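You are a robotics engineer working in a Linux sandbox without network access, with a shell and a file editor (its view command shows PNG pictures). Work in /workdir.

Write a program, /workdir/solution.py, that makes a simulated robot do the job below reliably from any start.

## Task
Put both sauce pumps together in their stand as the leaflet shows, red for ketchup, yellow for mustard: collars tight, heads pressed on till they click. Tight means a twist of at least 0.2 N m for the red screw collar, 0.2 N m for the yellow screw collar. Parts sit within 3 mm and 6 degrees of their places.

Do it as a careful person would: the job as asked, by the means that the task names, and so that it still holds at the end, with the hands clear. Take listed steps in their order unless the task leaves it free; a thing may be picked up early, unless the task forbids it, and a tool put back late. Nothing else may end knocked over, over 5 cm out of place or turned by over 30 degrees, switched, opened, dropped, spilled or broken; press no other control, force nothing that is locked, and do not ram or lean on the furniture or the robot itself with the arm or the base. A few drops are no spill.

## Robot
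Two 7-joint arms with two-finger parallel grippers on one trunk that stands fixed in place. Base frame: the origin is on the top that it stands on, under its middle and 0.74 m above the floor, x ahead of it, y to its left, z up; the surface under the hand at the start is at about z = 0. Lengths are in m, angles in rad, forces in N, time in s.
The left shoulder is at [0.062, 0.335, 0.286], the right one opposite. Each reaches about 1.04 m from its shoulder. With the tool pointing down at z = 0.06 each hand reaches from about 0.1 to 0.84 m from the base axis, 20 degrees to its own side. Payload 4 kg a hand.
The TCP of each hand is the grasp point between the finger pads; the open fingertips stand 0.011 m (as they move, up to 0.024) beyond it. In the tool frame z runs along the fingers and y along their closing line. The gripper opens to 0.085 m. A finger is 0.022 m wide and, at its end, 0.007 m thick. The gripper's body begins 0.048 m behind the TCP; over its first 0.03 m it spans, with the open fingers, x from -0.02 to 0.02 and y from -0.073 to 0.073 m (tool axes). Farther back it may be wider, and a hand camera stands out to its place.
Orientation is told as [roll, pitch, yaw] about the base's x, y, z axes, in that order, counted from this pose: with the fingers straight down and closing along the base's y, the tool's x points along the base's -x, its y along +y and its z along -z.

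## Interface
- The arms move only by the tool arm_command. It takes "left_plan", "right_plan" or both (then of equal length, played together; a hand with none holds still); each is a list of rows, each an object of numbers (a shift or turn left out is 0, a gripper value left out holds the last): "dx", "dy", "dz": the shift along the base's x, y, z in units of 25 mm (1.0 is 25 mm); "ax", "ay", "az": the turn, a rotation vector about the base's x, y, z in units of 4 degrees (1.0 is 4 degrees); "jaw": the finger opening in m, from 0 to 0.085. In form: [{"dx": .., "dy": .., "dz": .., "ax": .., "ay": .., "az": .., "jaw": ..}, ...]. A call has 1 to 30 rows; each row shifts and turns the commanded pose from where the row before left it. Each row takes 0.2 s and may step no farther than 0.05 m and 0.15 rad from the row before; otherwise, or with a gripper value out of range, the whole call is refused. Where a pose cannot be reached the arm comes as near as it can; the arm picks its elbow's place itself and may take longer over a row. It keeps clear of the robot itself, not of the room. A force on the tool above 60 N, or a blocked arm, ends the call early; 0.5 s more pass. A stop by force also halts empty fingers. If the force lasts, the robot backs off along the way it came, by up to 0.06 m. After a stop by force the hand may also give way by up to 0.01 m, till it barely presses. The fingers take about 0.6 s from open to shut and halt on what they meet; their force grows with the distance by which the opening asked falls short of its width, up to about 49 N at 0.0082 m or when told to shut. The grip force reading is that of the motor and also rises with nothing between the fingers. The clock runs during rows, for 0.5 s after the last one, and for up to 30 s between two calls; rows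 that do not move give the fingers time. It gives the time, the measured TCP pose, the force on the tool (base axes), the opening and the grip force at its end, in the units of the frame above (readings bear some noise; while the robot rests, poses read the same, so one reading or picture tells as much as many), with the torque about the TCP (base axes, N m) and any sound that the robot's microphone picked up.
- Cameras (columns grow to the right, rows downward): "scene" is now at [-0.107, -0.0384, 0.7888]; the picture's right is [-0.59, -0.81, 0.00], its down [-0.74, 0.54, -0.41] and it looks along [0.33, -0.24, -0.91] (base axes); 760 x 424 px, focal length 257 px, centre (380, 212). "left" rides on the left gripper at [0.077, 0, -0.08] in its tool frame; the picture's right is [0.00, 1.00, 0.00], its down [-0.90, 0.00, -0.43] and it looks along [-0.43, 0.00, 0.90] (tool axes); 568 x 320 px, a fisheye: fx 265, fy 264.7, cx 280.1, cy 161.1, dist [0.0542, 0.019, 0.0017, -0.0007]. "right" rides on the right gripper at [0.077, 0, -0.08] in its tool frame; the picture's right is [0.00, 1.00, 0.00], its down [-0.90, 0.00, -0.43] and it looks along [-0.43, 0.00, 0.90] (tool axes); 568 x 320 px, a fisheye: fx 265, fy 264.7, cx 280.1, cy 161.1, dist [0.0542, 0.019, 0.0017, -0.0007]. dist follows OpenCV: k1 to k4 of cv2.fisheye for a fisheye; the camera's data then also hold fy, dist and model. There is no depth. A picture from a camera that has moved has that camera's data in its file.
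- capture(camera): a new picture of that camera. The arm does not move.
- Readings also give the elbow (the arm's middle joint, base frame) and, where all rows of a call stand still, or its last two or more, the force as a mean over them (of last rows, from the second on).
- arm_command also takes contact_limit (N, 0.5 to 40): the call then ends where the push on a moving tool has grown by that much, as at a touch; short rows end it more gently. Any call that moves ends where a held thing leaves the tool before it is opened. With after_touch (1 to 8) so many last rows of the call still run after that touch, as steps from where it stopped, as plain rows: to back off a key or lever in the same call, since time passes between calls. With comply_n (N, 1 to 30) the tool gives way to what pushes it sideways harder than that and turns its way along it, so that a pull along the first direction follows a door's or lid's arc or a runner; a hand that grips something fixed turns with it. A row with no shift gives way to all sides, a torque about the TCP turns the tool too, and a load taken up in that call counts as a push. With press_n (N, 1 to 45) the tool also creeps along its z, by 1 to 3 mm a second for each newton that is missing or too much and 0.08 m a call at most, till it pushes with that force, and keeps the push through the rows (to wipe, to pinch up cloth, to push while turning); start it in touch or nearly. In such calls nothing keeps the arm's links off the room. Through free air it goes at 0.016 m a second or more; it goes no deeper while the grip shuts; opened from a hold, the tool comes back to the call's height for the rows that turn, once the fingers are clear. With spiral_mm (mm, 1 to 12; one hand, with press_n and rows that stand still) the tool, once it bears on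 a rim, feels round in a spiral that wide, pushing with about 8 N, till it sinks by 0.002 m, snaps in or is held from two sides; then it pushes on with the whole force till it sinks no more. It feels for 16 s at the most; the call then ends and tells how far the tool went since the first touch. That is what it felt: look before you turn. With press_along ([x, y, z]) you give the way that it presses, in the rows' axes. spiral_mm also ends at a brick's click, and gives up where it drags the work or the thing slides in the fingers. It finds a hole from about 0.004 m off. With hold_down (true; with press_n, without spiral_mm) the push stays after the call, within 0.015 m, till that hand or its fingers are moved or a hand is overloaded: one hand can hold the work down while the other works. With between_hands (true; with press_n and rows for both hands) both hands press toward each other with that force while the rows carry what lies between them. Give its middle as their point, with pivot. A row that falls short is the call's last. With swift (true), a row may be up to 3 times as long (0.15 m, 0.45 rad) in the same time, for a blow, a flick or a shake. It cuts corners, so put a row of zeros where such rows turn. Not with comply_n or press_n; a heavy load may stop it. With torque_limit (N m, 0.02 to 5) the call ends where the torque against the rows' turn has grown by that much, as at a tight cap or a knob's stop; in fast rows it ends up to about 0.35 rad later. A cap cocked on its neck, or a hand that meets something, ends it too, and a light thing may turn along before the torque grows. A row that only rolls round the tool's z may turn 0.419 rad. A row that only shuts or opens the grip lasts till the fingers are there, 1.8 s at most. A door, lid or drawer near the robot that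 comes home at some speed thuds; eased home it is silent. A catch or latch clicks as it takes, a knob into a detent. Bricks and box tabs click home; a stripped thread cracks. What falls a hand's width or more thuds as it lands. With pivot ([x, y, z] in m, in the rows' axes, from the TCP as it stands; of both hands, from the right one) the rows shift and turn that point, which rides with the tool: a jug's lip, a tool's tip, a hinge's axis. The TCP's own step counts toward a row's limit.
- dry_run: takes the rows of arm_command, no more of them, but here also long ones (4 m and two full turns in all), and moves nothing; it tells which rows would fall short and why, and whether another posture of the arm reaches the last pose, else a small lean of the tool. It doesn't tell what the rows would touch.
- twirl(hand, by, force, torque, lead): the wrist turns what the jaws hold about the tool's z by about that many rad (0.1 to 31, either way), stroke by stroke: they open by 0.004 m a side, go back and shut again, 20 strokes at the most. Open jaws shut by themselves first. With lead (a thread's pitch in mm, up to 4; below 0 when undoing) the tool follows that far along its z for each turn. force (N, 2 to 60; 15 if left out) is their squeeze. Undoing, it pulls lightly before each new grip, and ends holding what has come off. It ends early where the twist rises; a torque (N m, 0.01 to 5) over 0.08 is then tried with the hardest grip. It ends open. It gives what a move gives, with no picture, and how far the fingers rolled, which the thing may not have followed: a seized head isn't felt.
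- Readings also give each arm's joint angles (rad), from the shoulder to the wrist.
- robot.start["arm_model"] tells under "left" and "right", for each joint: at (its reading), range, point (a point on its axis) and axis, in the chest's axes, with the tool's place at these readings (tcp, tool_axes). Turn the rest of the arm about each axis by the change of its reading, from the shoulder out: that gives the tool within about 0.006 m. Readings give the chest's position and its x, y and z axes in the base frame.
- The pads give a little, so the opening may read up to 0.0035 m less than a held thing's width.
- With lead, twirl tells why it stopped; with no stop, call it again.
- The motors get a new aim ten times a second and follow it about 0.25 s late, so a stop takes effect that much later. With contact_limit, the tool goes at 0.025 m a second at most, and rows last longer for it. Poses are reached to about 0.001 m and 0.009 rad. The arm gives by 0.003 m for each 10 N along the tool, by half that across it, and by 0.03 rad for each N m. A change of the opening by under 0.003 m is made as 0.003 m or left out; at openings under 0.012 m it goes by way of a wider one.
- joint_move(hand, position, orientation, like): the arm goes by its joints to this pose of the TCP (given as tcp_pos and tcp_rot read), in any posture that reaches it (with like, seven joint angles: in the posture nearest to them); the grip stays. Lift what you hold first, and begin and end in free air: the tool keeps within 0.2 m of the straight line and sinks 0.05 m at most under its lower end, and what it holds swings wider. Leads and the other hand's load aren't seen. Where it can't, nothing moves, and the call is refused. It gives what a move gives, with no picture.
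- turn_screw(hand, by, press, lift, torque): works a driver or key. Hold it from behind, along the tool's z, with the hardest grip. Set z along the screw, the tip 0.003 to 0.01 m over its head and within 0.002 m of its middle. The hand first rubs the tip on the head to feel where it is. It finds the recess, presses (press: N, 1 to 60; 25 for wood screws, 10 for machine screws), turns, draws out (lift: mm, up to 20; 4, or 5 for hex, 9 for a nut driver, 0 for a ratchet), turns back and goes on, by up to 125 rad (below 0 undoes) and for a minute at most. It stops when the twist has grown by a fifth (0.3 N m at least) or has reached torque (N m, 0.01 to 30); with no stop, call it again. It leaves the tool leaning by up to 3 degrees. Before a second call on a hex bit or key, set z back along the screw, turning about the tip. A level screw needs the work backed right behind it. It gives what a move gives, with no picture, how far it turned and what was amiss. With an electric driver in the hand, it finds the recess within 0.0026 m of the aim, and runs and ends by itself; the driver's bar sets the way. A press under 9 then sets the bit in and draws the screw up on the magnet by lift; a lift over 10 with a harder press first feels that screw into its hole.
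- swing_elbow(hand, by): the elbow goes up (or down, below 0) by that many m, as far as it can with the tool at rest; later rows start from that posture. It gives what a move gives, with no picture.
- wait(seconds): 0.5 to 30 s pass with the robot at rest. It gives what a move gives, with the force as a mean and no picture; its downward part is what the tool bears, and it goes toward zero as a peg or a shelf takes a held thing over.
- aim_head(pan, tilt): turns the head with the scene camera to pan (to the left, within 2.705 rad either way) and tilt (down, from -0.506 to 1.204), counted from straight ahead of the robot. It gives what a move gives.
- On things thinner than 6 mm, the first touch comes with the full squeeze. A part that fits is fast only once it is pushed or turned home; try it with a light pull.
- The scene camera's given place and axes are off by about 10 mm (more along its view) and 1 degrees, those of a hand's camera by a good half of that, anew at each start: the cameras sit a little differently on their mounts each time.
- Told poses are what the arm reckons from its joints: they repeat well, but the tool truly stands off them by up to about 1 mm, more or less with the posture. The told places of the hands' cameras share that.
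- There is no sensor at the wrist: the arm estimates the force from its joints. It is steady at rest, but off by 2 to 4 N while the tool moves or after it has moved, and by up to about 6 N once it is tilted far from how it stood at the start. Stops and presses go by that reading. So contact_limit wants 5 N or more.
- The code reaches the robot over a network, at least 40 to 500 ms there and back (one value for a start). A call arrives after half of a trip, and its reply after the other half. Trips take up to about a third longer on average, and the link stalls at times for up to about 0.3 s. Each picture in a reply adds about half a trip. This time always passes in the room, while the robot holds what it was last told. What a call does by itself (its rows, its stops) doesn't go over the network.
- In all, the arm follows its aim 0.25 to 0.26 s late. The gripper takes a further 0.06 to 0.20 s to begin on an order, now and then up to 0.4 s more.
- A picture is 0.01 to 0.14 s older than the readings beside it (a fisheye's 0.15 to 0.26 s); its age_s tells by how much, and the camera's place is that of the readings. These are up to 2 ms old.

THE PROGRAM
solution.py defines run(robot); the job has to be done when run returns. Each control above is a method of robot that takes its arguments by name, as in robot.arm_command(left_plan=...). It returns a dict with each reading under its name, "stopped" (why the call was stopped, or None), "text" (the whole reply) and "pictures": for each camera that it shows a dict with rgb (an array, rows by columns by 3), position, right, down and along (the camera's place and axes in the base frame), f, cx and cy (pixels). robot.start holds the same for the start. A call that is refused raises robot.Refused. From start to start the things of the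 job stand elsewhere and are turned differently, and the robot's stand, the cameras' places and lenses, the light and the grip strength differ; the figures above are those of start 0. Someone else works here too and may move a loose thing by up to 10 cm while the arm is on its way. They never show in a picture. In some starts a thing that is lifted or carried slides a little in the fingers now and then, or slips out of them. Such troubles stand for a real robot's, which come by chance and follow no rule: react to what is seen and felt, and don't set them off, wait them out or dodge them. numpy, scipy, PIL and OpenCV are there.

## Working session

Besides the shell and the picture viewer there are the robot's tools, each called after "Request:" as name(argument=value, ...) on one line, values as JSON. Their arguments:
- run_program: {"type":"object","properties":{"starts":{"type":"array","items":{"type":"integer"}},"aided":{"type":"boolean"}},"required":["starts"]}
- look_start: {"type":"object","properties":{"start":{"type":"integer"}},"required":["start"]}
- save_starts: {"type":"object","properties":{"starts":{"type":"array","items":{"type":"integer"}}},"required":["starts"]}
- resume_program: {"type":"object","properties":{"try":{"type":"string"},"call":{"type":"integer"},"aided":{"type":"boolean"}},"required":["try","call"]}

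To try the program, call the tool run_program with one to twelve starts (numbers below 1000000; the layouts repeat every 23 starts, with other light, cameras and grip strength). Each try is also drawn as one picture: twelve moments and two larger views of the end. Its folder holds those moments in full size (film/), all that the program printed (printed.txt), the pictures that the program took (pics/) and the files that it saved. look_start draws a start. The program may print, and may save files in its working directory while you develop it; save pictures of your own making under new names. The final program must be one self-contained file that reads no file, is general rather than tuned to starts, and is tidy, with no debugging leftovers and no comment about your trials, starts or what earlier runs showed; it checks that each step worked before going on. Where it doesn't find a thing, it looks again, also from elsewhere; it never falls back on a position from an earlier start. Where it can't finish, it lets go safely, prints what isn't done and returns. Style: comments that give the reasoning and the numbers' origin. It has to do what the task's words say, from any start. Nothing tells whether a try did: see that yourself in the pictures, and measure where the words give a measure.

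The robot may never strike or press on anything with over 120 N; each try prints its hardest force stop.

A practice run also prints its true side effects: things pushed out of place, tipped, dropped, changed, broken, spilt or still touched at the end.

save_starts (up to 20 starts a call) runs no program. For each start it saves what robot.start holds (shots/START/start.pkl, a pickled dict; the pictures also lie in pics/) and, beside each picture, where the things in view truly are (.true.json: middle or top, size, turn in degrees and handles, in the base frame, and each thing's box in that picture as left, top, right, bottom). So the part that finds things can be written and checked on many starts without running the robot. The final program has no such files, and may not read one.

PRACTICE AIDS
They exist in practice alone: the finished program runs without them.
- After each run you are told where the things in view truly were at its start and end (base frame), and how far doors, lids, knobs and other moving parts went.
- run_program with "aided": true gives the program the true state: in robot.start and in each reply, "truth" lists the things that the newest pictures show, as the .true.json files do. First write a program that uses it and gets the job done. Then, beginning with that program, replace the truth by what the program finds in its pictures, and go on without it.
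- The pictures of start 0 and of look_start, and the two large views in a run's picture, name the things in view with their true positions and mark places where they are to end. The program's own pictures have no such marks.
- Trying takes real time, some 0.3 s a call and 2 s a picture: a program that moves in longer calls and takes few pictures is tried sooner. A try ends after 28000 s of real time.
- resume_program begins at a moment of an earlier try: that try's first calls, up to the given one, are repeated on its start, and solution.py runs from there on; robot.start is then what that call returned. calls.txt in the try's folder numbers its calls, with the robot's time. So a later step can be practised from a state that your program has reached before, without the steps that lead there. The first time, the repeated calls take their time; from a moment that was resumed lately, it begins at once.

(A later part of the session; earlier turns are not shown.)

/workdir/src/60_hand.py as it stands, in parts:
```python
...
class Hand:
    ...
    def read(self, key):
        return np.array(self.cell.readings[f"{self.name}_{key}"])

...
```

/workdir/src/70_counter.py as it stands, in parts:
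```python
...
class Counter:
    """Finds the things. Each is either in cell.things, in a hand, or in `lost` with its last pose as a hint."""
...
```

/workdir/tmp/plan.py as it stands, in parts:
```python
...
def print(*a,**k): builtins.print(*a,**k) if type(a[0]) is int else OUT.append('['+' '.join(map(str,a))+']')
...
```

```bash
cd /workdir && cat src/70_counter.py
```

```text
# ---------------------------------------------------------------- keeping track of what is on the counter

REACH = np.array([(-0.1, -0.8), (1.2, 0.8)])  # the corners of what the two arms can reach
TRAVEL_HEIGHT = 0.125  # over the tallest loose part: a barrel that stands on a board
MOUNT_SPREAD = np.r_[5 * MM, 5 * MM, 10 * MM, [0.6 * DEG] * 3]  # how far a hand camera sits off its told pose
FOUND, FAINT = 0.3, 0.15  # the share of its edges that bears a thing out, and the share that is worth a closer look
# More is asked where other things pass for it: a straight edge for a long white part, a collar for a head, and from
# afar any glitter for a spring.
SURE = 0.43
# The survey's pictures, from 0.43 m up: (heading from the shoulder toward the other arm, distance, slant).
SWEEP = ((-24, 0.72, 15), (3, 0.8, 20), (27, 0.82, 20), (50, 0.68, 15), (70, 0.42, 12),
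         (40, 0.36, 3), (5, 0.36, 3), (-35, 0.36, 3))
# Large things are looked for first, so that their edges aren't taken for small ones.
SEARCH_ORDER = (("leaflet",), ("stand", "board", "jar", "lid"), ("head", "barrel"), ("collar", "plunger"),
                ("spring", "ball"))


class Counter:
    """Finds the things. Each is either in cell.things, in a hand, or in `lost` with its last pose as a hint."""

    def __init__(self, cell):
        self.cell, self.sweeps = cell, 0
        self.lost = [Thing(LEAFLET), Thing(STAND)]
        for sauce in SAUCES:
            self.lost += [Thing(BOARDS[0], None, "blue"), Thing(JAR), Thing(BARREL), Thing(BALL),
                          Thing(SPRING, None, "wire"), *(Thing(kind, None, sauce) for kind in (LID, PLUNGER, COLLAR, HEAD))]
        self.hinted = []  # the lost things that have not yet been looked for round their hints
        self.mirages = []  # (kind, point) where a closer look showed nothing
        self.hull = None  # the area between the points on which things stood at first
        self.touched = set()  # what the fingers have closed on, or tried to
        self.pumps = {sauce: {} for sauce in SAUCES}  # the parts that are in place, by kind

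    def others(self, *things):
        return [thing for thing in self.cell.things if thing not in things]

    def movable(self):
        """The boards, and the parts that are not yet in place."""
        built = [part for pump in self.pumps.values() for part in pump.values()]
        return [thing for thing in self.others(*built) if thing.kind not in (STAND, LEAFLET)]

    def lose(self, thing):
        self.cell.things = self.others(thing)
        self.lost.append(thing)
        self.hinted.append(thing)

    # ---- taking pictures

    def sweep(self):
        """Pictures of the whole counter from both hands; each sweep from a little elsewhere."""
        views, shift = [], (0, 11, -9, 5)[self.sweeps % 4]
        self.sweeps += 1
        for hand in self.cell.hands:
            hand.other.park()
            for heading, distance, lean in SWEEP:
                heading = -np.sign(hand.arm.shoulder[1]) * (heading + shift) * DEG
                target = hand.arm.shoulder * [1, 1, 0] + turn(heading * EZ) @ EX * distance
                changes = np.array(list(itertools.product((0, 10, -10), (0, -20, 20))))
                poses = [camera_pose(target, slant(heading, angle), 0.43 / np.cos(angle), roll)
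                         for angle, roll in (changes + (lean, 0)) * DEG]
                with contextlib.suppress(Trouble):  # the pictures overlap, so one may be left out
                    hand.travel(*hand.best_of(poses, np.abs(changes) @ (0.6, 0.25)))
                    views.append(hand.look())
        return views

    def look_round(self, hand, point, count, distance=0.26, slants=(35, 20), seen=(), subject=()):
        """Pictures of a point from directions well apart, till there are `count` with those already seen."""
        hand.other.park()
        if not hand.load:
            hand.jaw(OPEN)
        views, hiding = list(seen), [thing for thing in self.others(*subject) if thing.distance(point) > 0.005]
        directions = [(slant(heading * DEG, lean * DEG), 2 * k)
                      for k, lean in enumerate(slants) for heading in range(0, 360, 30)]
        directions = [(direction, cost + 50 * any(thing.crossed(point, point - distance * direction) > 0
                                                  for thing in [MAST, *hiding])) for direction, cost in directions]
        for _ in range(count + 3):
            if len(views) >= count:
                break
            options = []
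            for direction, cost in directions:
                nearest = min((np.arccos(direction @ unit(point - view.pose.p) - 1e-9) for view in views), default=1)
                if nearest > 0.5 * slants[0] * DEG:
                    poses = [camera_pose(point, direction, distance, roll * DEG) for roll in range(0, 360, 60)]
                    options += [(pose, cost + 4 * pose.axis[2] - 12 * min(nearest, 0.75)) for pose in poses]
            with contextlib.suppress(Trouble):
                hand.travel(*hand.best_of([pose for pose, _ in options], [cost for _, cost in options]))
                views.append(hand.look())
        return views

    # ---- finding

    def calibrate(self, views):
        """A first correction of both hand cameras, from the things that their colours give away."""
        cameras = [hand.camera for hand in self.cell.hands]
        for camera in cameras:
            balance(camera, views)
        for view in views:
            view.develop()
        leaflet = Chart(views, *REACH, [MAST], 0.006).guesses(Thing(LEAFLET), Pose(), 1)
        chart = Chart(views, *REACH, [MAST, *leaflet], 0.006)
        marks = chart.guesses(Thing(Kind("plate", BOARDS[0].solids[:1], 2), None, "blue"), Pose(), 2)
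        marks += [guess for sauce in SAUCES for guess in chart.guesses(Thing(LID, None, sauce), Pose(), 1)]
        self.refine(marks, spread(10, 0.1, 0.1, 8), views, leaflet, (12, 8, 6, 4, 3, 2), MOUNT_SPREAD)

    def refine(self, things, slack, views, others, reaches, mount_slack):
        fit([([thing], slack) for thing in things], views, others, reaches,
            {hand.camera: mount_slack for hand in self.cell.hands})
        for view in views:
            view.develop()

    def gather(self, views, low, high, follow_up=True):
        """Look for the lost things in these views of a patch of the counter. Faint signs of them become hints."""
        for names in SEARCH_ORDER:
            wanted = [thing for thing in self.lost if thing.kind.name in names]
            chart = wanted and Chart(views, low, high, [MAST, *self.cell.things])
            for name in sorted({str(thing) for thing in wanted}, key=lambda name: (names.index(name.split()[-1]), name)):
                alike, known = [thing for thing in wanted if str(thing) == name], [MAST, *self.cell.things]
                # A steel ball mirrors the board, so it hardly shows; but it is kept on the board's tee.
                likely = tees(known) if name == "ball" and not set(alike) <= self.touched else ()
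                found = [(share, seen) for share, seen in identify(chart, alike[0], known, len(alike) + 1, likely)
                         if not any(kind is seen.kind and np.linalg.norm(seen.middle - point) < 0.015 and share < 0.5
                                    for kind, point in self.mirages)]
                for share, seen in found[:len(alike)]:
                    thing = min(alike, key=lambda thing: np.linalg.norm(thing.middle - seen.middle))
                    alike.remove(thing)
                    doubtful = seen.kind in (JAR, BARREL, HEAD) or seen.kind is SPRING and follow_up
                    if share >= (SURE if doubtful else FOUND):
                        thing.kind, thing.pose = seen.kind, seen.pose
                        self.lost.remove(thing)
                        self.cell.things.append(thing)
                    elif share >= FAINT and follow_up:
                        thing.pose = seen.pose
                        self.hinted.append(thing)

    def survey(self):
        """Find all things, and with them how the cameras truly sit. Returns the stand."""
        for hand in self.cell.hands:
            hand.glide(hand.aim.shifted(max(BLIND_HEIGHT + 0.05 - hand.pose.p[2], 0) * EZ))
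        views = self.sweep()
        self.calibrate(views)
        self.gather(views, *REACH)
        if any(thing.kind.radius > 0.05 for thing in self.lost):  # only with these known can the hands go lower
            self.gather(self.sweep(), *REACH)
        stand = next((thing for thing in self.cell.things if thing.kind is STAND), None)
        if stand is None:
            raise Trouble("the stand was not found")
        self.cell.floor = TRAVEL_HEIGHT
        # Near pictures with the tool turned all ways tell a camera's shift from its tilt.
        for hand in self.cell.hands[::-1]:
            views += self.look_round(hand, stand.middle, 4, 0.27, subject=[stand])
        flat = [thing for thing in self.cell.things if thing.kind in (STAND, *BOARDS, JAR, LID) and thing.pose.tilt < DEG]
        self.refine(flat, spread(3, 0.1, 0.1, 2), views, self.others(*flat), (4, 3, 2, 1.5, 1.5), MOUNT_SPREAD / 2)
        for thing in self.others(*flat):
            if thing.kind is not LEAFLET:
                thing.pose = measure(thing, views, self.others(thing), (3, 2, 1.5))[0].pose
        self.search_nearby()
        self.hull = Delaunay(np.vstack([thing.skin[thing.skin[:, 2] < 0.02, :2] for thing in self.cell.things]))
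        return stand

    def search_nearby(self):
        """Look round the places where things were lost; someone moves a thing by 0.1 m at most."""
        unchecked = self.movable()
        while self.hinted:
            thing, views = self.hinted[-1], []
            point = thing.middle * [1, 1, 0] + 0.02 * EZ
            for hand in sorted(self.cell.hands, key=lambda hand: hand.remoteness(point)):
                if thing in self.lost:
                    views += self.look_round(hand, point, 4, 0.33, (25, 38, 10))
                    near = [other for other in unchecked if np.linalg.norm(other.middle - point) < 0.25]
                    for stray in self.strays(near * (thing.kind is JAR), views):  # a falling jar pushes others aside
                        unchecked.remove(stray)
                        self.lose(stray)
                    self.gather(views, point - 0.3, point + 0.3, follow_up=False)
                    if thing not in self.lost and thing.kind is JAR and thing.pose.lies:  # its mouth shows only aslant
                        views += self.look_round(hand, thing.middle, 3, 0.28, (45, 30))
                        fits = [measure(way, views, self.others(thing)) for way in (thing, *fallen(thing))]
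                        thing.pose = max(fits, key=lambda fitted: fitted[1])[0].pose
            if thing in self.lost:
                self.mirages.append((thing.kind, thing.middle))
            self.hinted.remove(thing)

    def search_everywhere(self):
        self.gather(self.sweep(), *REACH)
        self.search_nearby()

    # ---- checking

    def review(self, thing, views):
        """Refit a loose thing to new pictures. Returns False if they speak against its being there."""
        fitted, share, n = measure(thing, views, self.others(thing))
        before, n_before = support(thing, views, self.others(thing))
        if share >= max(FOUND, before - 0.1) and n >= 12:
            if thing.kind is SPRING:  # the ends of a coil are slanted, so one picture misplaces it by up to 3 mm
                return np.linalg.norm(fitted.middle - thing.middle) < 0.0045
            thing.pose = fitted.pose
        return max(share, before) >= FOUND or n_before < 12

    def strays(self, things, views):
        """Those of the things that these pictures should show clearly, and don't."""
        scores = [(thing, *support(thing, views, self.others(thing))) for thing in things]
        return [thing for thing, share, n in scores
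                if n >= 15 * (1 + len(views)) and share < 0.2 and not self.review(thing, views)]

    def is_safe(self, point, shift):
        """Whether a shift keeps a point away from the counter's edges: between things, or else toward them."""
        goal = (point + shift)[:2]
        before, after = cdist([point[:2], goal], self.hull.points).mean(1)
        return self.hull.find_simplex(goal) >= 0 or after <= before

    def free_spots(self, part, near, hand):
        """Clear places on the counter that suit a hand, the best first. Between things there is sure to be counter."""
        points = np.mgrid[0.1:0.9:0.02, -0.6:0.6:0.02, 0:1].reshape(3, -1).T
        points = points[np.all([self.hull.find_simplex((points + 0.03 * way)[:, :2]) >= 0 for way in (EX, EY, -EX, -EY)], 0)]
        room = np.min([thing.distance(points + z * EZ) for thing in [MAST, *self.others(part)] for z in (0.005, 0.05, 0.1)], 0)
        room -= part.kind.radius if part.kind is BARREL else np.linalg.norm((part.kind.skin - part.kind.middle)[:, :2], axis=1).max()
        stretch = np.abs(np.linalg.norm((points - hand.arm.shoulder)[:, :2], axis=1) - 0.48)
        cost = np.linalg.norm(points - near, axis=1) + 4 * (stretch - 0.15).clip(0) - 6 * room.clip(None, 0.055)
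        spots = []
        for point in points[np.argsort(cost)][room[np.argsort(cost)] > 0.005]:
            if len(spots) < 3 and all(np.linalg.norm(point - other) > 0.07 for other in [part.middle * [1, 1, 0], *spots]):
                spots.append(point)
        return spots
```

```bash
cd /workdir && sed -n 1,320p src/80_job.py
```

```text
# ---------------------------------------------------------------- the job

# The leaflet's steps, in its order: each part with its host, the height of the host's mouth, and what else a Place
# takes. The pushes stay well under the 40 N that the fingers hold along their pads.
STEPS = {JAR: (STAND, 60.3, dict(depth=54.3, lean=45)),
         LID: (JAR, 100, dict(depth=6, lean=30, push=20)),
         BARREL: (LID, 25, dict(depth=111, drop=20)),
         BALL: (BARREL, 113, dict(depth=60, drop=68, lean=60)),
         SPRING: (BARREL, 113, dict(depth=58, drop=46)),
         PLUNGER: (BARREL, 113, dict(depth=18, push=22)),
         COLLAR: (PLUNGER, 66, dict(depth=38, skirt=18, lean=30)),
         HEAD: (PLUNGER, 66, dict(depth=12, lean=15, push=27))}
TOUCH = 7  # N: a moving arm's force reading is off by up to 4
RUB = 16  # N: more than a piston or a head rubs with, and too little to tip it in the fingers if it bears on a rim
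DRAG = 12  # N: far above a jar's weight even if the reading is 6 too high, as it may be with a leaning tool
PITCH = 3  # mm; a collar goes down two turns
TWIST = 0.35  # N m: the 0.2 asked for, and room for the error of a torque that is reckoned from the joints
GRIPPED = np.r_[0.8 * MM, 0.8 * MM, 0.3 * MM, 0.6 * DEG, 0.7 * DEG, 2 * DEG]  # how far a part sits off, in tool axes
SLID = np.r_[5 * MM, 0.8 * MM, 6 * MM, 1 * DEG, 4 * DEG, 8 * DEG]
OVER_PUMPS = 0.21  # a finished pump is 0.193 m high
ATTEMPTS = 8


def entered(off, place):
    """Whether a part that is so far off its place has at least passed the mouth."""
    return np.hypot(*off.p[:2]) < 0.006 and off.p[2] < place.depth - 0.003 and off.tilt < 12 * DEG


def seated(off):
    """Whether it sits in its place: one that doesn't stands high, aslant or far aside."""
    return np.hypot(*off.p[:2]) < 0.004 and off.p[2] < 0.0025 and off.tilt < 5 * DEG


class Job:
    def __init__(self, robot):
        self.cell = Cell(robot)
        self.counter = Counter(self.cell)
        self.stand = None
        self.pumps = self.counter.pumps
        self.finished = {sauce: [] for sauce in SAUCES}  # the kinds whose steps are done
        self.doubted = {}  # where things were when a picture failed to show them, during this step
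        self.surprising = set()  # the parts that a close picture has placed elsewhere, during this step

    @property
    def built(self):
        return [self.stand, *(part for pump in self.pumps.values() for part in pump.values())]

    @property
    def loose(self):
        return [thing for thing in self.counter.movable() if thing.kind in STEPS]

    def place_of(self, kind, sauce):
        host, height, fitting = STEPS[kind]
        if kind is JAR:
            return Place(self.stand, (BAY_X[sauce], 0, height), **fitting)
        return Place(self.pumps[sauce][host], (0, 0, height), **fitting, yaw=self.stand.pose.yaw if kind is HEAD else None)

    def places_aside(self, part, drop=0):
        """Places to put a part down. A ball would roll and a barrel topple, so they go to the boards or lie down."""
        places, rest = [], part.kind.rests[part.kind is BARREL]
        if part.kind in (BARREL, BALL):
            spot, depth = (SOCKET, 30) if part.kind is BARREL else (TEE, 0)
            places = [Place(board, mouth, depth) for board, mouth in on_boards(spot, self.cell.things)]
            places = [place for place in places if overlap(part.at(place.pose), self.loose) < -0.003]
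        if part.kind is BALL or places and not part.pose.lies:
            return places
        hands = [hand for hand in self.cell.hands if hand.load is part] or self.cell.hands
        spots = {tuple(spot) for hand in hands for spot in self.counter.free_spots(part, self.stand.pose.p, hand)}
        yaws = np.arange(0, 360 / max(part.kind.symmetry, 1), 45) if part.kind.symmetry or rest.lies else [0]
        return places + [Place(Thing(part.kind, Pose.flat(*spot, yaw * DEG)), (0, 0, 0), 0, drop=drop, rest=rest)
                         for spot in sorted(spots) for yaw in yaws]

    # ---- taking a part

    def watch(self, part, view):
        """Make sure that the part is where it was, and that nothing near it has been moved."""
        near = [thing for thing in self.counter.movable() if 0 < np.linalg.norm(thing.middle - part.middle) < 0.2]
        strays = self.counter.strays(near, [view]) + ([] if self.counter.review(part, [view]) else [part])
        # What has been looked for and found again in the same place just doesn't show from here.
        strays = [thing for thing in strays
                  if thing not in self.doubted or np.linalg.norm(self.doubted[thing] - thing.middle) > 0.004]
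        for thing in strays:
            self.doubted[thing] = thing.middle
            self.counter.lose(thing)
        if strays:
            raise Trouble(f"the {' and the '.join(map(str, strays))} is not where it was")

    def come_down(self, visit, look):
        """Bring the open fingers round a part. `look` refits the part to a picture, at each of three heights."""
        hand, part = visit.hand, visit.part
        hand.other.park()
        hand.jaw(OPEN)
        hand.travel(visit.posture, visit.top)
        planned, relative = part.at(part.pose), part.pose.inverse() @ visit.tool
        top = visit.top.p[2] - visit.tool.p[2]
        # The fingers stay wide open, out of the picture, till they near the part's top or anything else.
        over = part.skin[:, 2].max() + 0.015 - visit.tool.p[2] - (gripper(OPEN) @ np.r_[visit.tool.R[2], -1]).min()
        narrowing = np.vstack([gripper(gap) for gap in np.linspace(OPEN, visit.opening, 4)])
        while over < top and clearance(placed(narrowing, visit.tool.shifted(over * EZ)), self.cell.things) < 0.012:
            over += 0.005

        def tool(rise):
            look(part, hand.look())
            if np.linalg.norm(part.middle - planned.middle) > 0.005 or part.pose.apart(planned.pose)[1] > 8 * DEG:
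                if part in self.surprising:  # single pictures disagree about it, so it needs a look from all round
                    self.counter.lose(part)
                self.surprising ^= {part}
                raise Trouble(f"the {part} lies otherwise than it seemed from afar")
            return (part.pose @ relative).shifted(rise * EZ + (rise > 0) * visit.entry * [1, 1, 0])

        if over < top - 0.025:
            hand.glide(tool(over))
        hand.glide(tool(min(over, top)), jaw=visit.opening)
        for offset in [visit.entry] * bool(visit.entry.any()) + [0]:
            goal = (part.pose @ relative).shifted(offset)
            if not hand.glide(goal, 0.025, contact_limit=8) and hand.pose.apart(goal)[0] > 0.002:
                raise Trouble(f"the fingers met something on their way to the {part}")
        hand.settle(tool(0))

    def take(self, visit):
        hand, part = visit.hand, visit.part
        part.pose = visit.tool @ visit.grip.tool.inverse()  # of its equivalent poses, the one that the grip means
        self.come_down(visit, self.watch)
        hand.jaw(0)
        self.counter.touched.add(part)
        if abs(hand.gap - visit.grip.width) > min(0.003, visit.grip.width / 2):
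            hand.jaw(max(visit.opening, hand.gap + LETTING_GO))
            self.counter.lose(part)
            raise Trouble(f"the fingers did not close on the {part} as they should")
        self.cell.things.remove(part)
        hold = hand.pose.inverse() @ part.pose
        centred = -(hold @ visit.grip.tool).p[1] * EY  # the fingers have pushed it to their middle
        hand.load, hand.hold, hand.width = part, hold.shifted(centred), hand.gap
        hand.glide(hand.aim.shifted(0.02 * EZ), 0.04)
        hand.glide(hand.aim.shifted((visit.top.p[2] - hand.aim.p[2]) * EZ))
        self.review_load(hand, hand.look())

    def review_load(self, hand, view):
        """Fit the part in the fingers; unless it is clearly seen to have slid, it is taken to sit firm."""
        tool, part = hand.pose, hand.load
        if part.kind in (BALL, SPRING):  # between the pads too little of them shows
            return
        pads, held = tool @ Pose((fingertip(hand.gap) - 0.008) * EZ), tool @ hand.hold

        def fitted(pose, slack, reaches, handicap):
            thing = part.at(pose)
            fit([([thing], slack, pads)], [view], self.cell.things, reaches)
            share, n = support(thing, [view], self.cell.things, 0.0015)  # so near, a camera's own error shows
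            return share * n / (n + 10) - handicap * (1 + 25 / (n + 1)), thing.pose

        def slid(swing, slide):
            """A looser fit always finds more edges, so it has to win by a margin."""
            start = held.turned(swing * DEG * tool.R[:, 1], pads.p).shifted(-slide * MM * EZ)
            return fitted(start, SLID, (12, 8, 5, 3, 2, 1.5), 0.1)

        options = [(0.2, held), fitted(held, GRIPPED, (6, 4, 2.5, 1.5, 1.5), 0)]
        if options[-1][0] < 0.8:
            options += [slid(swing, slide) for slide in (0, 6) for swing in (0, -8, 8)]
        if max(option[0] for option in options) < 0.5:
            options += [slid(swing, 0) for swing in (-26, -17, 17, 26)]
        hand.hold = tool.inverse() @ max(options, key=lambda option: option[0])[1]

    # ---- leaving a part

    def sight(self, host, views, *parts):
        """Copies of a host and of what is built with it, moved as one body to where these pictures show them.

        Working relative to these, the errors of arm and camera drop out. The `parts` may hide some of them.
        """
        body = [thing for thing in self.built if thing not in parts] if host in self.built else [host]
        copies = {thing: thing.at(thing.pose) for thing in body}
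        if host in self.cell.things:
            others = [*parts, *self.counter.others(*parts, *body)]
            fit([(list(copies.values()), spread(1.2, 0.4, 0.1, 0.3))], views, others, (5, 3, 2, 1.5))
        return copies

    def sight_host(self, host, views, *parts):
        """Where the host is in these pictures. It has some play in its own seat, and a plunger may lean."""
        copies = self.sight(host, views, *parts)
        if host in self.cell.things:
            others = [*parts, *(copies.get(thing, thing) for thing in self.counter.others(host, *parts))]
            play = spread(0.6, 0.1, 1 if host.kind is PLUNGER else 0.1, 0.4)
            fit([([copies[host]], play, Pose(copies[host].pose.p))], views, others, (4, 2.5, 1.5, 1.5))
        return copies[host]

    def leave(self, visit):
        """Carry the part to its place, put it in and let go."""
        hand, place, part = visit.hand, visit.place, visit.hand.load
        hand.travel(visit.posture, visit.top)
        seen, mouth = copy.copy(place), max(place.depth, visit.drop)

        def tool(rise):
            pose = seen.pose_near(visit.tool @ hand.hold, part.kind)
            return pose.shifted(rise * EZ + (rise > 0) * seen.aside) @ hand.hold.inverse()

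        for attempt in range(4):
            for rise in (0.025, 0.008)[attempt > 0:]:
                hand.glide(tool(mouth + rise))
                view = hand.look()
                self.review_load(hand, view)
                seen.host = self.sight_host(place.host, [view], part.at(hand.pose @ hand.hold))
            # A part that is let fall is let go at the height where the fingers have room, however it sits in them.
            goal = tool(0).shifted((visit.tool.p[2] - tool(0).p[2]) * EZ) if visit.drop else tool(0)
            if place.host.kind in (STAND, JAR) and place.depth:
                went_in = self.tip_in(hand, goal, place)
            else:
                hand.settle(tool(mouth + 0.005))
                went_in = self.lower(hand, goal, seen, visit.drop, spiral=4 + 1.5 * attempt)
            if went_in:
                break
        else:
            raise Trouble(f"the {part} does not go into its place")
        hand.load, part.pose = None, place.pose_near(hand.pose @ hand.hold, part.kind)
        self.cell.things.append(part)
        hand.jaw(visit.opening)
        self.rise(hand, visit)

    def lower(self, hand, goal, place, drop, spiral):
        """Down to the goal, and slowest at the mouth, since a stop acts 0.25 s late. Returns whether the part is in."""
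        aim = goal.shifted(-(0 if drop else MM) * EZ)
        inside = aim.shifted(max(place.depth - drop - 0.003, 0) * EZ + place.aside)
        if hand.glide(inside, 0.004, contact_limit=TOUCH) and inside.p[2] > aim.p[2]:
            hand.glide(aim, 0.01, contact_limit=TOUCH)

        def caught():
            """A loose part has to be home by now; a push fit only has to be past the mouth."""
            return hand.pose.p[2] - goal.p[2] > (place.depth - 0.0035 if place.push else 0.0025)

        if not place.depth:  # a part that hangs askew touches the counter early, and then settles by itself
            return hand.pose.p[2] - goal.p[2] < 0.012
        if place.push and caught():
            hand.push(RUB)
        for _ in range(0 if hand.load.kind is BALL else 2):  # a collar meets two rims
            height = hand.pose.p[2]
            if caught():
                hand.push(RUB if place.push else TOUCH + 3, spiral_mm=spiral)
                hand.line_up(goal.p, 0.0012)  # the spiral drags the part aside within its play
            if height - hand.pose.p[2] < 0.002:
                break
        if caught():
            return False
        if place.push:
            hand.push(place.push)
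            hand.line_up(goal.p)
        return True

    def tip_in(self, hand, goal, place):
        """A jar has 1.2 mm of play in its bay, a lid 0.5 mm on its jar, and both swing in the fingers on a rim.

        So one corner goes in first, well clear of the walls, and these then guide it. Returns whether it is in.
        """
        part, foot = goal @ hand.hold, hand.load.kind.solids[0]
        side, end = np.copysign(1, (hand.arm.shoulder - part.p) @ part.R[:, :2])  # the tool tips toward its shoulder
        corner = part((side * foot.a, end * foot.b, place.depth))

        def tool(across, along, down, roll, pitch):
            """Shifted toward the corner's two walls, in mm, and tipped about that corner, in degrees."""
            tipped = goal.shifted(place.depth * EZ).turned(part.R @ [-end * pitch, side * roll, 0] * DEG, corner)
            return tipped.shifted(part.R @ [side * across, end * along, -down] * MM)

        hand.settle(tool(-3, -3, -5, 6, 3))  # the other corners are then 6 mm higher
        stages = [(-3, 2, 3.5, 6, 3), (-3, 1.5, 4, 6, 0), (2, 1.5, 4, 6, 0), (1.5, 1.5, 4.5, 0, 0),
                  (0.5, 0.5, min(place.depth / MM, 12), 0, 0)]
        way = [(tool(-3, -3, 3.5, 6, 3), 0.004, TOUCH), *((tool(*stage), 0.01, RUB) for stage in stages),
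               (goal, 0.025, RUB)]
        for pose, speed, limit in way:
            if not hand.glide(pose, speed, contact_limit=limit):
                break
        if not place.push:
            return hand.pose.p[2] - goal.p[2] < place.depth / 2  # from there it slides home by its own weight
        if hand.pose.apart(goal)[1] > 2 * DEG:
            return False
        hand.push(place.push)
        return hand.pose.p[2] - goal.p[2] < 0.001  # with one rib on the rim, a lid's middle is 3 mm high

    def rise(self, hand, visit):
        hand.glide(hand.aim.shifted(0.015 * EZ), 0.03)
        hand.glide(hand.aim.shifted(max(visit.top.p[2] - hand.aim.p[2], 0) * EZ))

    def inspect(self, hand, part, place, count=2):
        """Look at a part from several sides. Returns its pose relative to its place; None if it isn't seen there."""
        hand.jaw(OPEN)
        views = self.counter.look_round(hand, part.pose(part.kind.height * EZ), count, 0.2, (45, 30), [hand.look()])
        copies = self.sight(place.host, views, part)
        error = copies[place.host].pose @ place.host.pose.inverse()
        others = [copies.get(thing, thing) for thing in self.counter.others(part)]
        play = spread(0.8 if part.kind is PLUNGER else 1.5, 3, 3, 4)  # a piston stays in its bore, however it leans
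        starts = [Pose()]
        if part.kind is LID:  # it may rest on the jar's rim with one of its ribs
            starts += [Pose(0.003 * EZ, turn(way * lean * DEG)) for lean in (3.3 * EX, 7 * EY) for way in (-1, 1)]
        options = [part.at(error @ part.pose @ start) for start in starts]
        for option in options:
            fit([([option], play, Pose(option.pose.p))], views, others, (8, 5, 3, 2, 1.5))
        shares = [support(option, views, others)[0] - 0.02 * (k > 0) for k, option in enumerate(options)]
        return (error @ place.pose).inverse() @ options[np.argmax(shares)].pose if max(shares) >= FOUND else None

    def check_bore(self, hand, part, barrel):
        """Make sure that a ball or a spring is in its barrel; in doubt, with the other camera too."""
        for eye in (hand, hand.other):
            for view in self.counter.look_round(eye, barrel.pose(BARREL.height * EZ), 1, 0.16, (0.1, 3)):
                if shows_in_bore(part.kind, self.sight_host(barrel, [view]), view):
                    return
        self.counter.lose(part)
        raise Trouble(f"the {part} is not in the barrel")

    # ---- the steps

    def move(self, part, places, depth=0):
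        """Bring a part to one of the places, or a step nearer to that. Returns the last visit if it got there."""
        planner = Planner(self.cell, part, self.loose)
        plan = planner.transfer(places) or not depth and planner.transfer(self.places_aside(part))
        drag = not plan and part.kind is JAR and abs(part.pose.R[2, 0]) > 0.8 and planner.drag(
            lambda shift: self.counter.is_safe(part.middle, shift))
        take, leave = plan or (drag[0] if drag else planner.first_half(), None)
        if not take:
            self.counter.lose(part)  # it may lie otherwise than it seemed
            raise Trouble(f"no hand can move the {part}")
        blockers = take.blockers + (leave.blockers if leave else [])
```

```bash
cd /workdir && sed -n 321,610p src/80_job.py
```

```text
        if blockers and depth < 2:  # of two parts that are in each other's way, one has to be nudged
            self.move(blockers[0], self.places_aside(blockers[0]), depth + 1)
            return None
        if drag:
            self.drag(*drag)
            return None
        self.take(take)
        far, angle = take.hand.hold.apart(take.grip.tool.inverse())
        if not leave:
            self.hand_over(take.hand)
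            leave = self.way_to_leave(take.hand.other, self.places_aside(part))
        elif far > 0.004 or angle > 8 * DEG:
            leave = self.way_to_leave(take.hand, [leave.place])
        self.leave(leave)
        return leave if leave.place in places else None

    def drag(self, visit, way):
        """Slide a part along under the fingertips, which grip it better than the counter does."""
        hand, part = visit.hand, visit.part
        self.come_down(visit, self.watch)
        hand.push(DRAG)
        hand.push(DRAG, list(map(row, way, way[1:])))
        part.pose = hand.pose @ visit.grip.tool.inverse()
        self.counter.lose(part)
        hand.jaw(OPEN)
        self.rise(hand, visit)

    def hand_over(self, giver):
        """Pass the load to the other hand in the air. That rights a part which lies so that no one grip can."""
        taker, part = giver.other, giver.load
        grip, offset, posture, waiting = Planner(self.cell, part, self.loose).meeting(giver)
        giver.travel(posture)
        planned = giver.hold
        self.review_load(giver, giver.look())  # it may have swung on being turned over
        far, angle = planned.apart(giver.hold)
        if far > 0.004 or angle > 8 * DEG:
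            raise Trouble(f"the {part} has shifted in the fingers")
        goal = giver.pose @ giver.hold @ planned.inverse() @ offset
        taker.jaw(grip.width + TAKING[0][0])
        taker.travel(waiting, goal @ Pose(-WAITING * EZ))
        leaving = taker
        try:
            taker.glide(goal @ Pose(-0.05 * EZ))
            if taker.glide(goal, 0.015, contact_limit=8):
                taker.jaw(0)
            if abs(taker.gap - grip.width) > 0.003:
                raise Trouble(f"the other hand did not get hold of the {part}")
            giver.load, leaving = None, giver
            taker.load, taker.hold, taker.width = part, grip.tool.inverse(), taker.gap
        finally:
            leaving.jaw(leaving.gap + TAKING[0][0] * (leaving is giver or leaving.gap < grip.width + 0.003))
            leaving.glide(leaving.aim @ Pose(-WAITING * EZ), 0.06)
        giver.park()
        self.review_load(taker, taker.look())

    def way_to_leave(self, hand, places):
        """A visit that suits the way in which the part now sits in the fingers."""
        planner, grip = Planner(self.cell, hand.load, self.loose), Grip(hand.hold.inverse(), hand.gap, proven=True)
        visit = planner.best_visit(hand, planner.leavings(grip, places), hand.joints)
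        if not visit or visit.blockers:
            raise Trouble(f"the {hand.load} can't be put there as it is held")
        return visit

    def choose(self, kind, sauce):
        """The loose part for a step; of two alike the nearer."""
        for search in (self.counter.search_nearby, self.counter.search_everywhere):
            search()
            parts = [thing for thing in self.loose if thing.kind is kind and (thing.colour == sauce or thing.colour not in SAUCES)]
            if parts:
                return min(parts, key=lambda part: np.linalg.norm(part.middle - self.stand.middle))
        raise Trouble(f"no {kind.name} was found for the {sauce} pump")

    def clear_stand(self):
        """Put aside the parts that lie in the bays, or that the pumps would shut in."""
        pumps = [Thing(PUMP, self.place_of(JAR, sauce).pose) for sauce in SAUCES]
        for part in sorted(self.loose, key=lambda part: -part.kind.height):
            for _ in range(3):
                depth = overlap(part, pumps)
                if part.kind is JAR or depth < -0.045 or depth < -0.002 and Planner(self.cell, part, self.loose, pumps).can_take():
                    break
                self.move(part, self.places_aside(part), 1)

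    def put_in(self, kind, sauce):
        place = self.place_of(kind, sauce)
        for _ in range(5):
            part = self.choose(kind, sauce)
            if visit := self.move(part, [place]):
                break
        else:
            raise Trouble(f"the {part} did not get to its place")
        if kind in (BALL, SPRING):
            self.check_bore(visit.hand, part, place.host)
        else:
            self.check(visit.hand, part, place)
        self.pumps[sauce][kind] = part

    def check(self, hand, part, place):
        """Make sure that a part is in its place, and note how it sits there. If it isn't, it counts as loose."""
        for count in (4,) if part.kind is HEAD else (2, 4):  # in doubt, and at a spout, look from all sides
            off = self.inspect(hand, part, place, count)
            if off and seated(off):
                break
        if off and part.kind in (PLUNGER, HEAD) and entered(off, place):  # these stay as they are left
            part.pose = place.pose @ off
        elif off and seated(off):  # no other part can lean, or has more than about 1.2 mm of play
            part.pose = place.pose @ Pose(off.p.clip(-0.0012, 0.0012) * [1, 1, 0], turn(off.yaw * EZ))
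        else:
            for pump in self.pumps.values():
                if pump.get(part.kind) is part:
                    del pump[part.kind]
            if off:
                part.pose = place.pose @ off
            else:
                self.counter.lose(part)
            raise Trouble(f"the {part} does not sit in its place")

    def best_hand(self, part, visits):
        """The best of these visits to a part that is in place, by either hand."""
        planner = Planner(self.cell, part, self.loose)
        visits = [planner.best_visit(hand, visits, hand.joints) for hand in self.cell.hands]
        visits = [visit for visit in visits if visit and not visit.blockers]
        if not visits:
            raise Trouble(f"no hand reaches the {part} from above")
        return min(visits, key=lambda visit: visit.cost + visit.seconds + 8 * visit.hand.parked)

    def over_pump(self, part):
        """Bring the open fingers, straight from above, round a part that is in place. Returns the visit."""
        planner = Planner(self.cell, part, self.loose)
        # A head swings between the pads when held by its cap; its spout is a lever.
        ways = list(side_grips(HEAD, 7, (16, 22), (11,), (90,), (-52,))) if part.kind is HEAD else grips(part.kind)
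        best = min(grip.cost for grip in ways)
        visit = self.best_hand(part, [visit for grip in ways if grip.cost < best + 0.5 for visit in planner.takings(grip)])
        visit.part = part.at(part.pose)

        def look(thing, view):
            thing.pose = self.sight_host(part, [view]).pose

        self.come_down(visit, look)
        return visit

    def tighten(self, sauce):
        collar = self.pumps[sauce][COLLAR]
        visit = self.over_pump(collar)
        hand = visit.hand
        reply = self.cell.call("twirl", hand=hand.name, by=20, lead=PITCH, torque=TWIST)
        hand.aim = hand.pose
        self.rise(hand, visit)
        seat = Place(self.pumps[sauce][LID], (0, 0, 25), 12)
        collar.pose = seat.pose
        off = self.inspect(hand, collar, seat)
        if off and not seated(off):
            collar.pose = seat.pose.shifted(off.p[2] * EZ)
        if "torque asked for" not in str(reply["stopped"]) or not off or not seated(off):
            raise Trouble(f"the {collar} is not tight")

    def press(self, head):
        """Push a head down with the shut fingertips, some 6 N at a time, till it snaps."""
        grip = Grip(Pose((0, 0, HEAD.height + 0.009 + fingertip(0)), TOOL_DOWN), 0)
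        visits = [Visit(head, grip, head.pose @ turned @ grip.tool, 0, 0) for turned in equivalents(Pose(), COLLAR)]
        visit = self.best_hand(head, visits)
        hand = visit.hand
        hand.other.park()
        hand.travel(visit.posture, visit.top)
        hand.jaw(0)
        hand.glide(visit.tool, 0.04)
        rest = hand.read("contact_force")[2]
        for _ in range(20):
            hand.rows([{"dz": -0.08}, {}, {}, {}])
            hand.aim = hand.aim.shifted(-0.002 * EZ)
            if "snap" in self.cell.heard or hand.read("contact_force")[2] - rest > 50:  # the robot stops at 60 N
                break
        self.rise(hand, visit)
        return hand

    def click(self, sauce):
        head, place = self.pumps[sauce][HEAD], self.place_of(HEAD, sauce)
        if "snap" not in self.cell.heard:
            self.check(self.press(head), head, place)
        if "snap" not in self.cell.heard or head.pose.p[2] - place.pose.p[2] > 0.003:
            self.cell.heard = ""
            raise Trouble(f"the {head} has not clicked home")

    def straighten(self, part, place):
        """Bring a plunger or a head into line with its pump. It isn't lifted: that would pull the barrel out."""
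        for leeway in (1, 1.2, 1.4, 1.5):  # a part is measured to about 1 mm and 1 degree
            off = place.pose_near(part.pose, part.kind).inverse() @ part.pose
            high = off.p[2] / 0.002 if part.kind is PLUNGER else 0
            spout = np.arccos(off.R[1, 1].clip(-1, 1)) if part.kind is HEAD else 0  # 1.7 degrees are 2 mm at its tip
            if max(high, off.tilt / (3.5 * DEG), spout / (1.7 * DEG)) < leeway:
                return
            visit = self.over_pump(part)
            hand, seen = visit.hand, visit.part.pose
            goal = seen @ Pose(R=off.R.T) @ seen.inverse() @ hand.aim
            hand.jaw(0)
            hand.glide(goal, 0.005, contact_limit=25)
            if high > 0.75:
                hand.push(place.push + 6)
                hand.line_up(goal.p)
            hand.jaw(visit.opening)
            self.rise(hand, visit)
            part.pose = place.pose_near(part.pose, part.kind)
            self.check(hand, part, place)
        raise Trouble(f"the {part} does not stay in line")

    def step(self, kind, sauce):
        if kind is JAR:
            self.counter.search_nearby()
            self.clear_stand()
        if kind not in self.pumps[sauce]:
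            self.put_in(kind, sauce)
        if kind is COLLAR:
            self.tighten(sauce)
        if kind is HEAD:
            self.click(sauce)
        if kind in (PLUNGER, HEAD):
            part, place = self.pumps[sauce][kind], self.place_of(kind, sauce)
            self.straighten(part, place)
            part.pose = place.pose_near(part.pose, kind)

    def set_down(self, hand):
        """The last resort: leave the load on a free spot just as it is held, and see afterward how it lies."""
        hand.check_load()
        R = hand.pose.R if hand.pose.axis[2] < -0.7 else TOOL_DOWN  # a level hand can't go down to the counter
        poses = [Pose(spot + (OVER_PUMPS + 0.12) * EZ, turn(yaw * DEG * EZ) @ R)
                 for spot in self.counter.free_spots(hand.load, self.stand.pose.p, hand) for yaw in range(0, 360, 45)]
        with contextlib.suppress(Trouble):
            hand.travel(*hand.best_of(poses, np.zeros(len(poses))))
        top = hand.aim
        hand.glide(top.shifted((hand.sag - top.p[2]) * EZ), 0.025, contact_limit=TOUCH)
        self.let_go(hand)
        hand.glide(top, 0.06)

    def let_go(self, hand):
        """Open the fingers, without knowing where their load is going to lie."""
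        part, hand.load = hand.load, None
        part.pose = hand.pose @ hand.hold
        self.counter.lose(part)
        hand.jaw(hand.gap + LETTING_GO)

    def withdraw(self):
        """After trouble: the hands go up, and put down what they still hold."""
        for hand in self.cell.hands:
            if hand.load and hand.dropped():
                self.let_go(hand)
            rise = OVER_PUMPS + hand.sag - hand.pose.p[2]
            if rise > 0:
                hand.aim = hand.pose
                hand.glide(hand.aim.shifted(rise * EZ), 0.06)
            with contextlib.suppress(Trouble):
                if hand.load:
                    self.leave(self.way_to_leave(hand, self.places_aside(hand.load, drop=8)))
            if hand.load:
                self.set_down(hand)

    def try_step(self, kind, sauce):
        self.doubted, self.surprising, self.cell.heard = {}, set(), ""
        for self.cell.setbacks in range(ATTEMPTS):
            try:
                self.withdraw()
                self.step(kind, sauce)
                return self.finished[sauce].append(kind)
            except Trouble as trouble:
                print(f"{sauce} {kind.name}: {trouble}")

    def run(self):
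        """Each step for both pumps. One that fails gets a second turn, since the other may have cleared its way."""
        self.stand = self.counter.survey()
        for number, kind in enumerate(STEPS):
            for sauce in 2 * SAUCES:
                if len(self.finished[sauce]) == number:
                    self.try_step(kind, sauce)


def run(robot):
    job = Job(robot)
    try:
        job.run()
        job.withdraw()
        for hand in job.cell.hands:
            hand.park()
    except Trouble as trouble:
        print(trouble)
    for sauce, finished in job.finished.items():
        missing = [kind.name for kind in STEPS if kind not in finished]
        print(f"{sauce} pump: " + (f"not done: {', '.join(missing)}" if missing else "done"))
```

```bash
cd /workdir; awk 'length > 120 {print FILENAME":"FNR": "length}' src/*.py; cat dev/ed.py; cat dev/log.py; cat dev/par.sh; cat tmp/m3.py
```

```text
src/50_fit.py:49: 125
src/55_find.py:282: 125
src/65_plan.py:12: 121
src/65_plan.py:32: 123
src/65_plan.py:152: 123
src/65_plan.py:232: 122
src/65_plan.py:285: 121
src/65_plan.py:294: 123
src/65_plan.py:349: 121
src/70_counter.py:28: 124
src/70_counter.py:117: 121
src/70_counter.py:152: 122
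src/70_counter.py:214: 125
src/70_counter.py:215: 127
src/70_counter.py:216: 133
src/70_counter.py:221: 123
src/80_job.py:58: 123
src/80_job.py:388: 131
src/80_job.py:399: 131
src/80_job.py:452: 123
def sub(f,a,b,n=1):
    f='/workdir/'+f; s=open(f).read(); assert s.count(a)>=1,(f,a); open(f,'w').write(s.replace(a,b) if n==0 else s.replace(a,b,n))
def between(f,a,b,new):
    f='/workdir/'+f; s=open(f).read(); i=s.index(a); j=s.index(b,i) if b else len(s); open(f,'w').write(s[:i]+new+s[j:])


# dev only: a log of what the program believes, beside the truth when the run is aided
import time as _time
_LOG = open('log.txt', 'w'); _TRUTH = {}; _CELL = []
def _v(x, k=1000, d=1): return '[' + ' '.join(f'{a:.{d}f}' for a in np.ravel(x) * k) + ']'
def log(*a):
    c = _CELL[0]; print(f"{c.readings['t']:.0f}s #{c.calls} v{getattr(c, 'count', -1)}", *a, file=_LOG, flush=True)
_call = Cell.call
def _logged_call(self, name, **k):
    if not _CELL: _CELL.append(self); self.calls = 0
    self.calls += 1
    try: r = _call(self, name, **k)
    except Trouble:
        if name == 'joint_move': log('    refused', k['hand'], 'from', _v(self.readings[k['hand'] + '_joint angles'], 1, 3), 'to', _v(k['like'], 1, 3), 'other', _v(self.readings[HANDS[k['hand'] == HANDS[0]] + '_joint angles'], 1, 3))
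        raise
    if r.get('truth'): _TRUTH['now'] = r['truth']
    if r.get('stopped') or r.get('heard'): log('   ', name, {a: b for a, b in k.items() if 'plan' not in a and a not in ('position', 'orientation', 'like')}, 'STOP', (lambda s: s[-32:] if 'as was asked' in s or 'asked for' in s else s[:400])(str(r.get('stopped')).split(';')[0]), 'HEARD', r.get('heard'), *[_v(r[h + '_contact_force'], 1) for h in HANDS if h + '_plan' in k or k.get('hand') == h])
    return r
Cell.call = _logged_call
def _true(part, pose=None):
    pose = pose or part.pose
    mid = pose([0, -.0305 if part.kind is HEAD else 0, part.kind.height / 2])
    c = [t for t in _TRUTH.get('now', []) if t['name'].split()[-1] == part.kind.name and (part.colour not in SAUCES or part.colour in t['name'])]
    if not c: return ''
    t = min(c, key=lambda t: np.linalg.norm(t['centre'] - mid))
    return f"err{_v(mid - t['centre'])} tilt {pose.tilt / DEG:.1f}/{t['tilt']}" + (f" yaw {pose.yaw / DEG:.1f}/{t['yaw']}" if part.kind.symmetry else '')
def _wrap(cls, name, after=None, before=None):
    f = getattr(cls, name)
    def g(*a, **k):
        s = before(*a, **k) if before else None
        r = f(*a, **k)
        if after: after(r, s, *a, **k)
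        return r
    setattr(cls, name, g)
def _six(P): return _v(P.p) + _v(turn_vector(P.R), 1 / DEG)
def _lean(v): return f'{np.arccos(np.clip(-v.tool.axis[2], -1, 1)) / DEG:.0f}'
_wrap(Counter, 'survey', lambda r, s, self: log('survey', 'stand', _six(r.pose), 'mounts', *[_six(h.camera.mount) for h in self.cell.hands], 'lost', *self.lost))
_wrap(Counter, 'gather', lambda r, s, self, *a, **k: log('gather', len(s), 'wanted; lost', *self.lost, *([f'| {t} {_v(t.middle, d=0)} {t.pose.tilt / DEG:.0f}' for t in s if t not in self.lost] if len(s) < 8 else [])), lambda self, *a, **k: list(self.lost))
def _rev(r, s, self, t, views):
    sh, n = support(t, views, self.others(t)); log('  review', t, r, f'{sh:.2f}/{n:.0f}', 'moved', _v(t.middle - s), _true(t))
_wrap(Counter, 'review', _rev, lambda self, t, v: t.middle)
_wrap(Job, 'step', None, lambda self, k, s: log('=====', s, k.name, f'cpu {_time.process_time():.0f}'))
_wrap(Job, 'take', lambda r, s, self, v: log(' taken, gap', _v(v.hand.gap)), lambda self, v: log(' take', v.part, v.hand.name, _v(v.part.middle, d=0), 'lean', _lean(v), f'cost {v.cost:.0f} grip {v.grip.cost:.0f} open {v.opening * 1000:.0f}'))
_wrap(Job, 'leave', None, lambda self, v: log(' leave', v.hand.load, 'at', v.place.host, _v(v.place.pose.p, d=0), 'lean', _lean(v), f'drop {v.drop * 1000:.0f}'))
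def _load(r, s, self, h, view):
    t = h.load.at(h.pose @ h.hold); sh, n = support(t, [view], self.cell.things)
    log('  load', f'{sh:.2f}/{n:.0f}', 'moved', _v(h.hold(t.kind.middle) - s(t.kind.middle)), _v(turn_vector(h.hold.R @ s.R.T), 1 / DEG), _true(t))
_wrap(Job, 'review_load', _load, lambda self, h, v: h.hold)
def _host(r, s, self, host, views, *part):
    sh, n = support(r, views, [*part, *self.counter.others(host, *part)])
    log('  host', r, f'{sh:.2f}/{n:.0f}', 'moved', _v(r.pose.p - host.pose.p), f'{(r.pose.yaw - host.pose.yaw) / DEG:.1f}', _true(r))
_wrap(Job, 'sight_host', _host)
_wrap(Job, 'lower', lambda r, s, self, h, goal, *a, **k: log('  lower', r, 'from', s, 'to', _v(h.pose.p - goal.p), 'F', _v(h.read('contact_force'), 1)), lambda self, h, goal, *a, **k: _v(h.pose.p - goal.p) + _v(turn_vector(h.pose.R @ goal.R.T), 1 / DEG) + ' M' + _v(h.read('moment'), 1, 2))
_wrap(Job, 'tip_in', lambda r, s, self, h, goal, *a, **k: log('  tip_in', r, 'to', _v(h.pose.p - goal.p), _v(turn_vector(h.pose.R @ goal.R.T), 1 / DEG), 'F', _v(h.read('contact_force'), 1), 'M', _v(h.read('moment'), 1, 2)))
_wrap(Hand, 'push', lambda r, s, h, f, *a, **k: log('   push', f, *k, s, 'moved', _v(h.pose.p - h._p0), 'F', _v(h.read('contact_force'), 1)), lambda h, f, *a, **k: (setattr(h, '_p0', h.pose.p), 'F' + _v(h.read('contact_force'), 1) + ' M' + _v(h.read('moment'), 1, 2))[1])
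_wrap(Job, 'inspect', lambda r, s, self, h, part, place, *a: log('  inspect', part, r and _six(r), r and _true(part, place.pose @ r)))
_wrap(Job, 'press', lambda h, s, self, head: log('  pressed', self.cell.heard))
_wrap(Job, 'over_pump', None, lambda self, part: log(' over_pump', part))
_wrap(Job, 'check_bore', lambda r, s, self, h, part, b: log('  in bore', part))
_wrap(Job, 'set_down', None, lambda self, h: log(' set_down', h.load))
_init = Trouble.__init__
def _trouble(self, *a):
    _init(self, *a)
    if _CELL: log('TROUBLE', *a)
Trouble.__init__ = _trouble
_wrap(Job, 'hand_over', lambda r, s, self, g: log('  handed over', _v(g.other.gap)), lambda self, g: log(' hand_over', g.load, 'from', g.name))
_wrap(Job, 'drag', lambda r, s, self, v, way: log('  dragged to', _v(v.part.middle, d=0)), lambda self, v, way: log(' drag', v.hand.name, _v(v.part.middle, d=0), 'mouth', _v(v.part.pose.axis, 1, 2), 'lean', _lean(v), 'by', _v(way[-1](v.tool.local(v.part.middle)) - v.part.middle, d=0), f'{turn_vector(way[-1].R @ way[0].R.T)[2] / DEG:.0f}'))
#!/bin/bash
# usage: par.sh script  -> runs layouts split over two processes
export OMP_NUM_THREADS=1 OPENBLAS_NUM_THREADS=1
A=${2:-"range(23)"}
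timeout 570 python3 $1 "list($A)[0::2]" > tmp/o1 2>&1 & timeout 570 python3 $1 "list($A)[1::2]" > tmp/o2 2>&1; wait; cat tmp/o1 tmp/o2 | sort -n -s -k1,1
exec(open('/workdir/tmp/fake.py').read())
CASES=[('026_start180',32,36),('026_start180',32,40),('026_start177',44,48),('026_start177',44,52),('026_start184',40,44),('026_start184',48,52),('023_start169',33,37),('023_start169',33,41),('026_start181',36,40),('026_start181',43,47),('026_start182',28,32),('026_start173',42,46),('026_start178',36,40),('026_start183',55,59),('026_start183',34,38),('026_start173',34,38)]
for run,a,b in [CASES[i] for i in eval(sys.argv[1])]:
    vs=[load(f'runs/{run}/v{n:03d}.pkl') for n in range(a,b)]
    job,_=job_at(vs[0].name); C=job.counter; C.lost=[]
    job.cell.things=[t for t in job.cell.things if not(t.kind is JAR and t.pose.lies)]
    for t in job.cell.things:
        if t.kind is BOARDS[0] and support(Thing(BOARDS[1],t.pose,'blue'),vs)[0]>support(t,vs)[0]: t.kind=BOARDS[1]
    TT=[t for v in vs for t in v.data['truth'] or []]
    T=sorted([t for t in TT if t['name']=='sauce jar'],key=lambda t:-t['tilt']) or [dict(centre=[.209,.045,.038],tilt=88)]
    c=np.array(T[0]['centre']); t0=time.time(); jar=Thing(JAR,Pose(c)); C.lost=[jar]
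    st=C.strays([o for o in C.movable() if np.linalg.norm(o.middle-c)<.25],vs)
    for s in st: C.lose(s)
    C.gather(vs,c-.28,c+.32,False)
    def err(t):
        m=t.pose([0,-.0305*(t.kind is HEAD),t.kind.height/2]); X=[x for x in TT if x['name'].split()[-1]==t.kind.name]
        if not X: return ''
        x=min(X,key=lambda x:np.linalg.norm(m-x['centre'])); return f"{(1000*(m-x['centre'])).round()} {t.pose.tilt/DEG:.0f}/{x['tilt']}"
    print(run,a,b,f'{time.time()-t0:.0f}s',*[f"| {t} {'LOST' if t in C.lost else f'{support(t,vs,C.others(t))[0]:.2f}'} {err(t)}" for t in [jar,*st]],flush=True)
```

```bash
cd /workdir && cat > dev/lint.py <<'EOF'
import ast, re, glob, collections
src = "".join(open(f).read() for f in sorted(glob.glob('src/*.py')))
tree = ast.parse(src)
words = collections.Counter(re.findall(r'[A-Za-z_]\w*', src))
for node in ast.walk(tree):
    if isinstance(node, (ast.FunctionDef, ast.ClassDef)) and words[node.name] < 2 and not node.name.startswith('__'):
        print('unused def', node.name)
    if isinstance(node, (ast.Import, ast.ImportFrom)):
        for a in node.names:
            if words[a.asname or a.name] < 2: print('unused import', a.name)
    if isinstance(node, ast.Attribute) and isinstance(node.ctx, ast.Store):
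        if not any(isinstance(n, ast.Attribute) and isinstance(n.ctx, ast.Load) and n.attr == node.attr for n in ast.walk(tree)):
            print('attr never read', node.attr, node.lineno)
for node in tree.body:
    if isinstance(node, ast.Assign):
        for n in ast.walk(node):
            if isinstance(n, ast.Name) and isinstance(n.ctx, ast.Store) and words[n.id] < 2: print('unused const', n.id)
for f in ast.walk(tree):
    if isinstance(f, ast.FunctionDef):
        loads = {n.id for n in ast.walk(f) if isinstance(n, ast.Name) and isinstance(n.ctx, ast.Load)}
        stores = {n.id for n in ast.walk(f) if isinstance(n, ast.Name) and isinstance(n.ctx, ast.Store)}
        args = {a.arg for a in f.args.args}
        for name in (stores | args) - loads - {'_', 'self'}: print('unused', name, 'in', f.name)
EOF
python dev/lint.py
```

```text
unused def on_level
```

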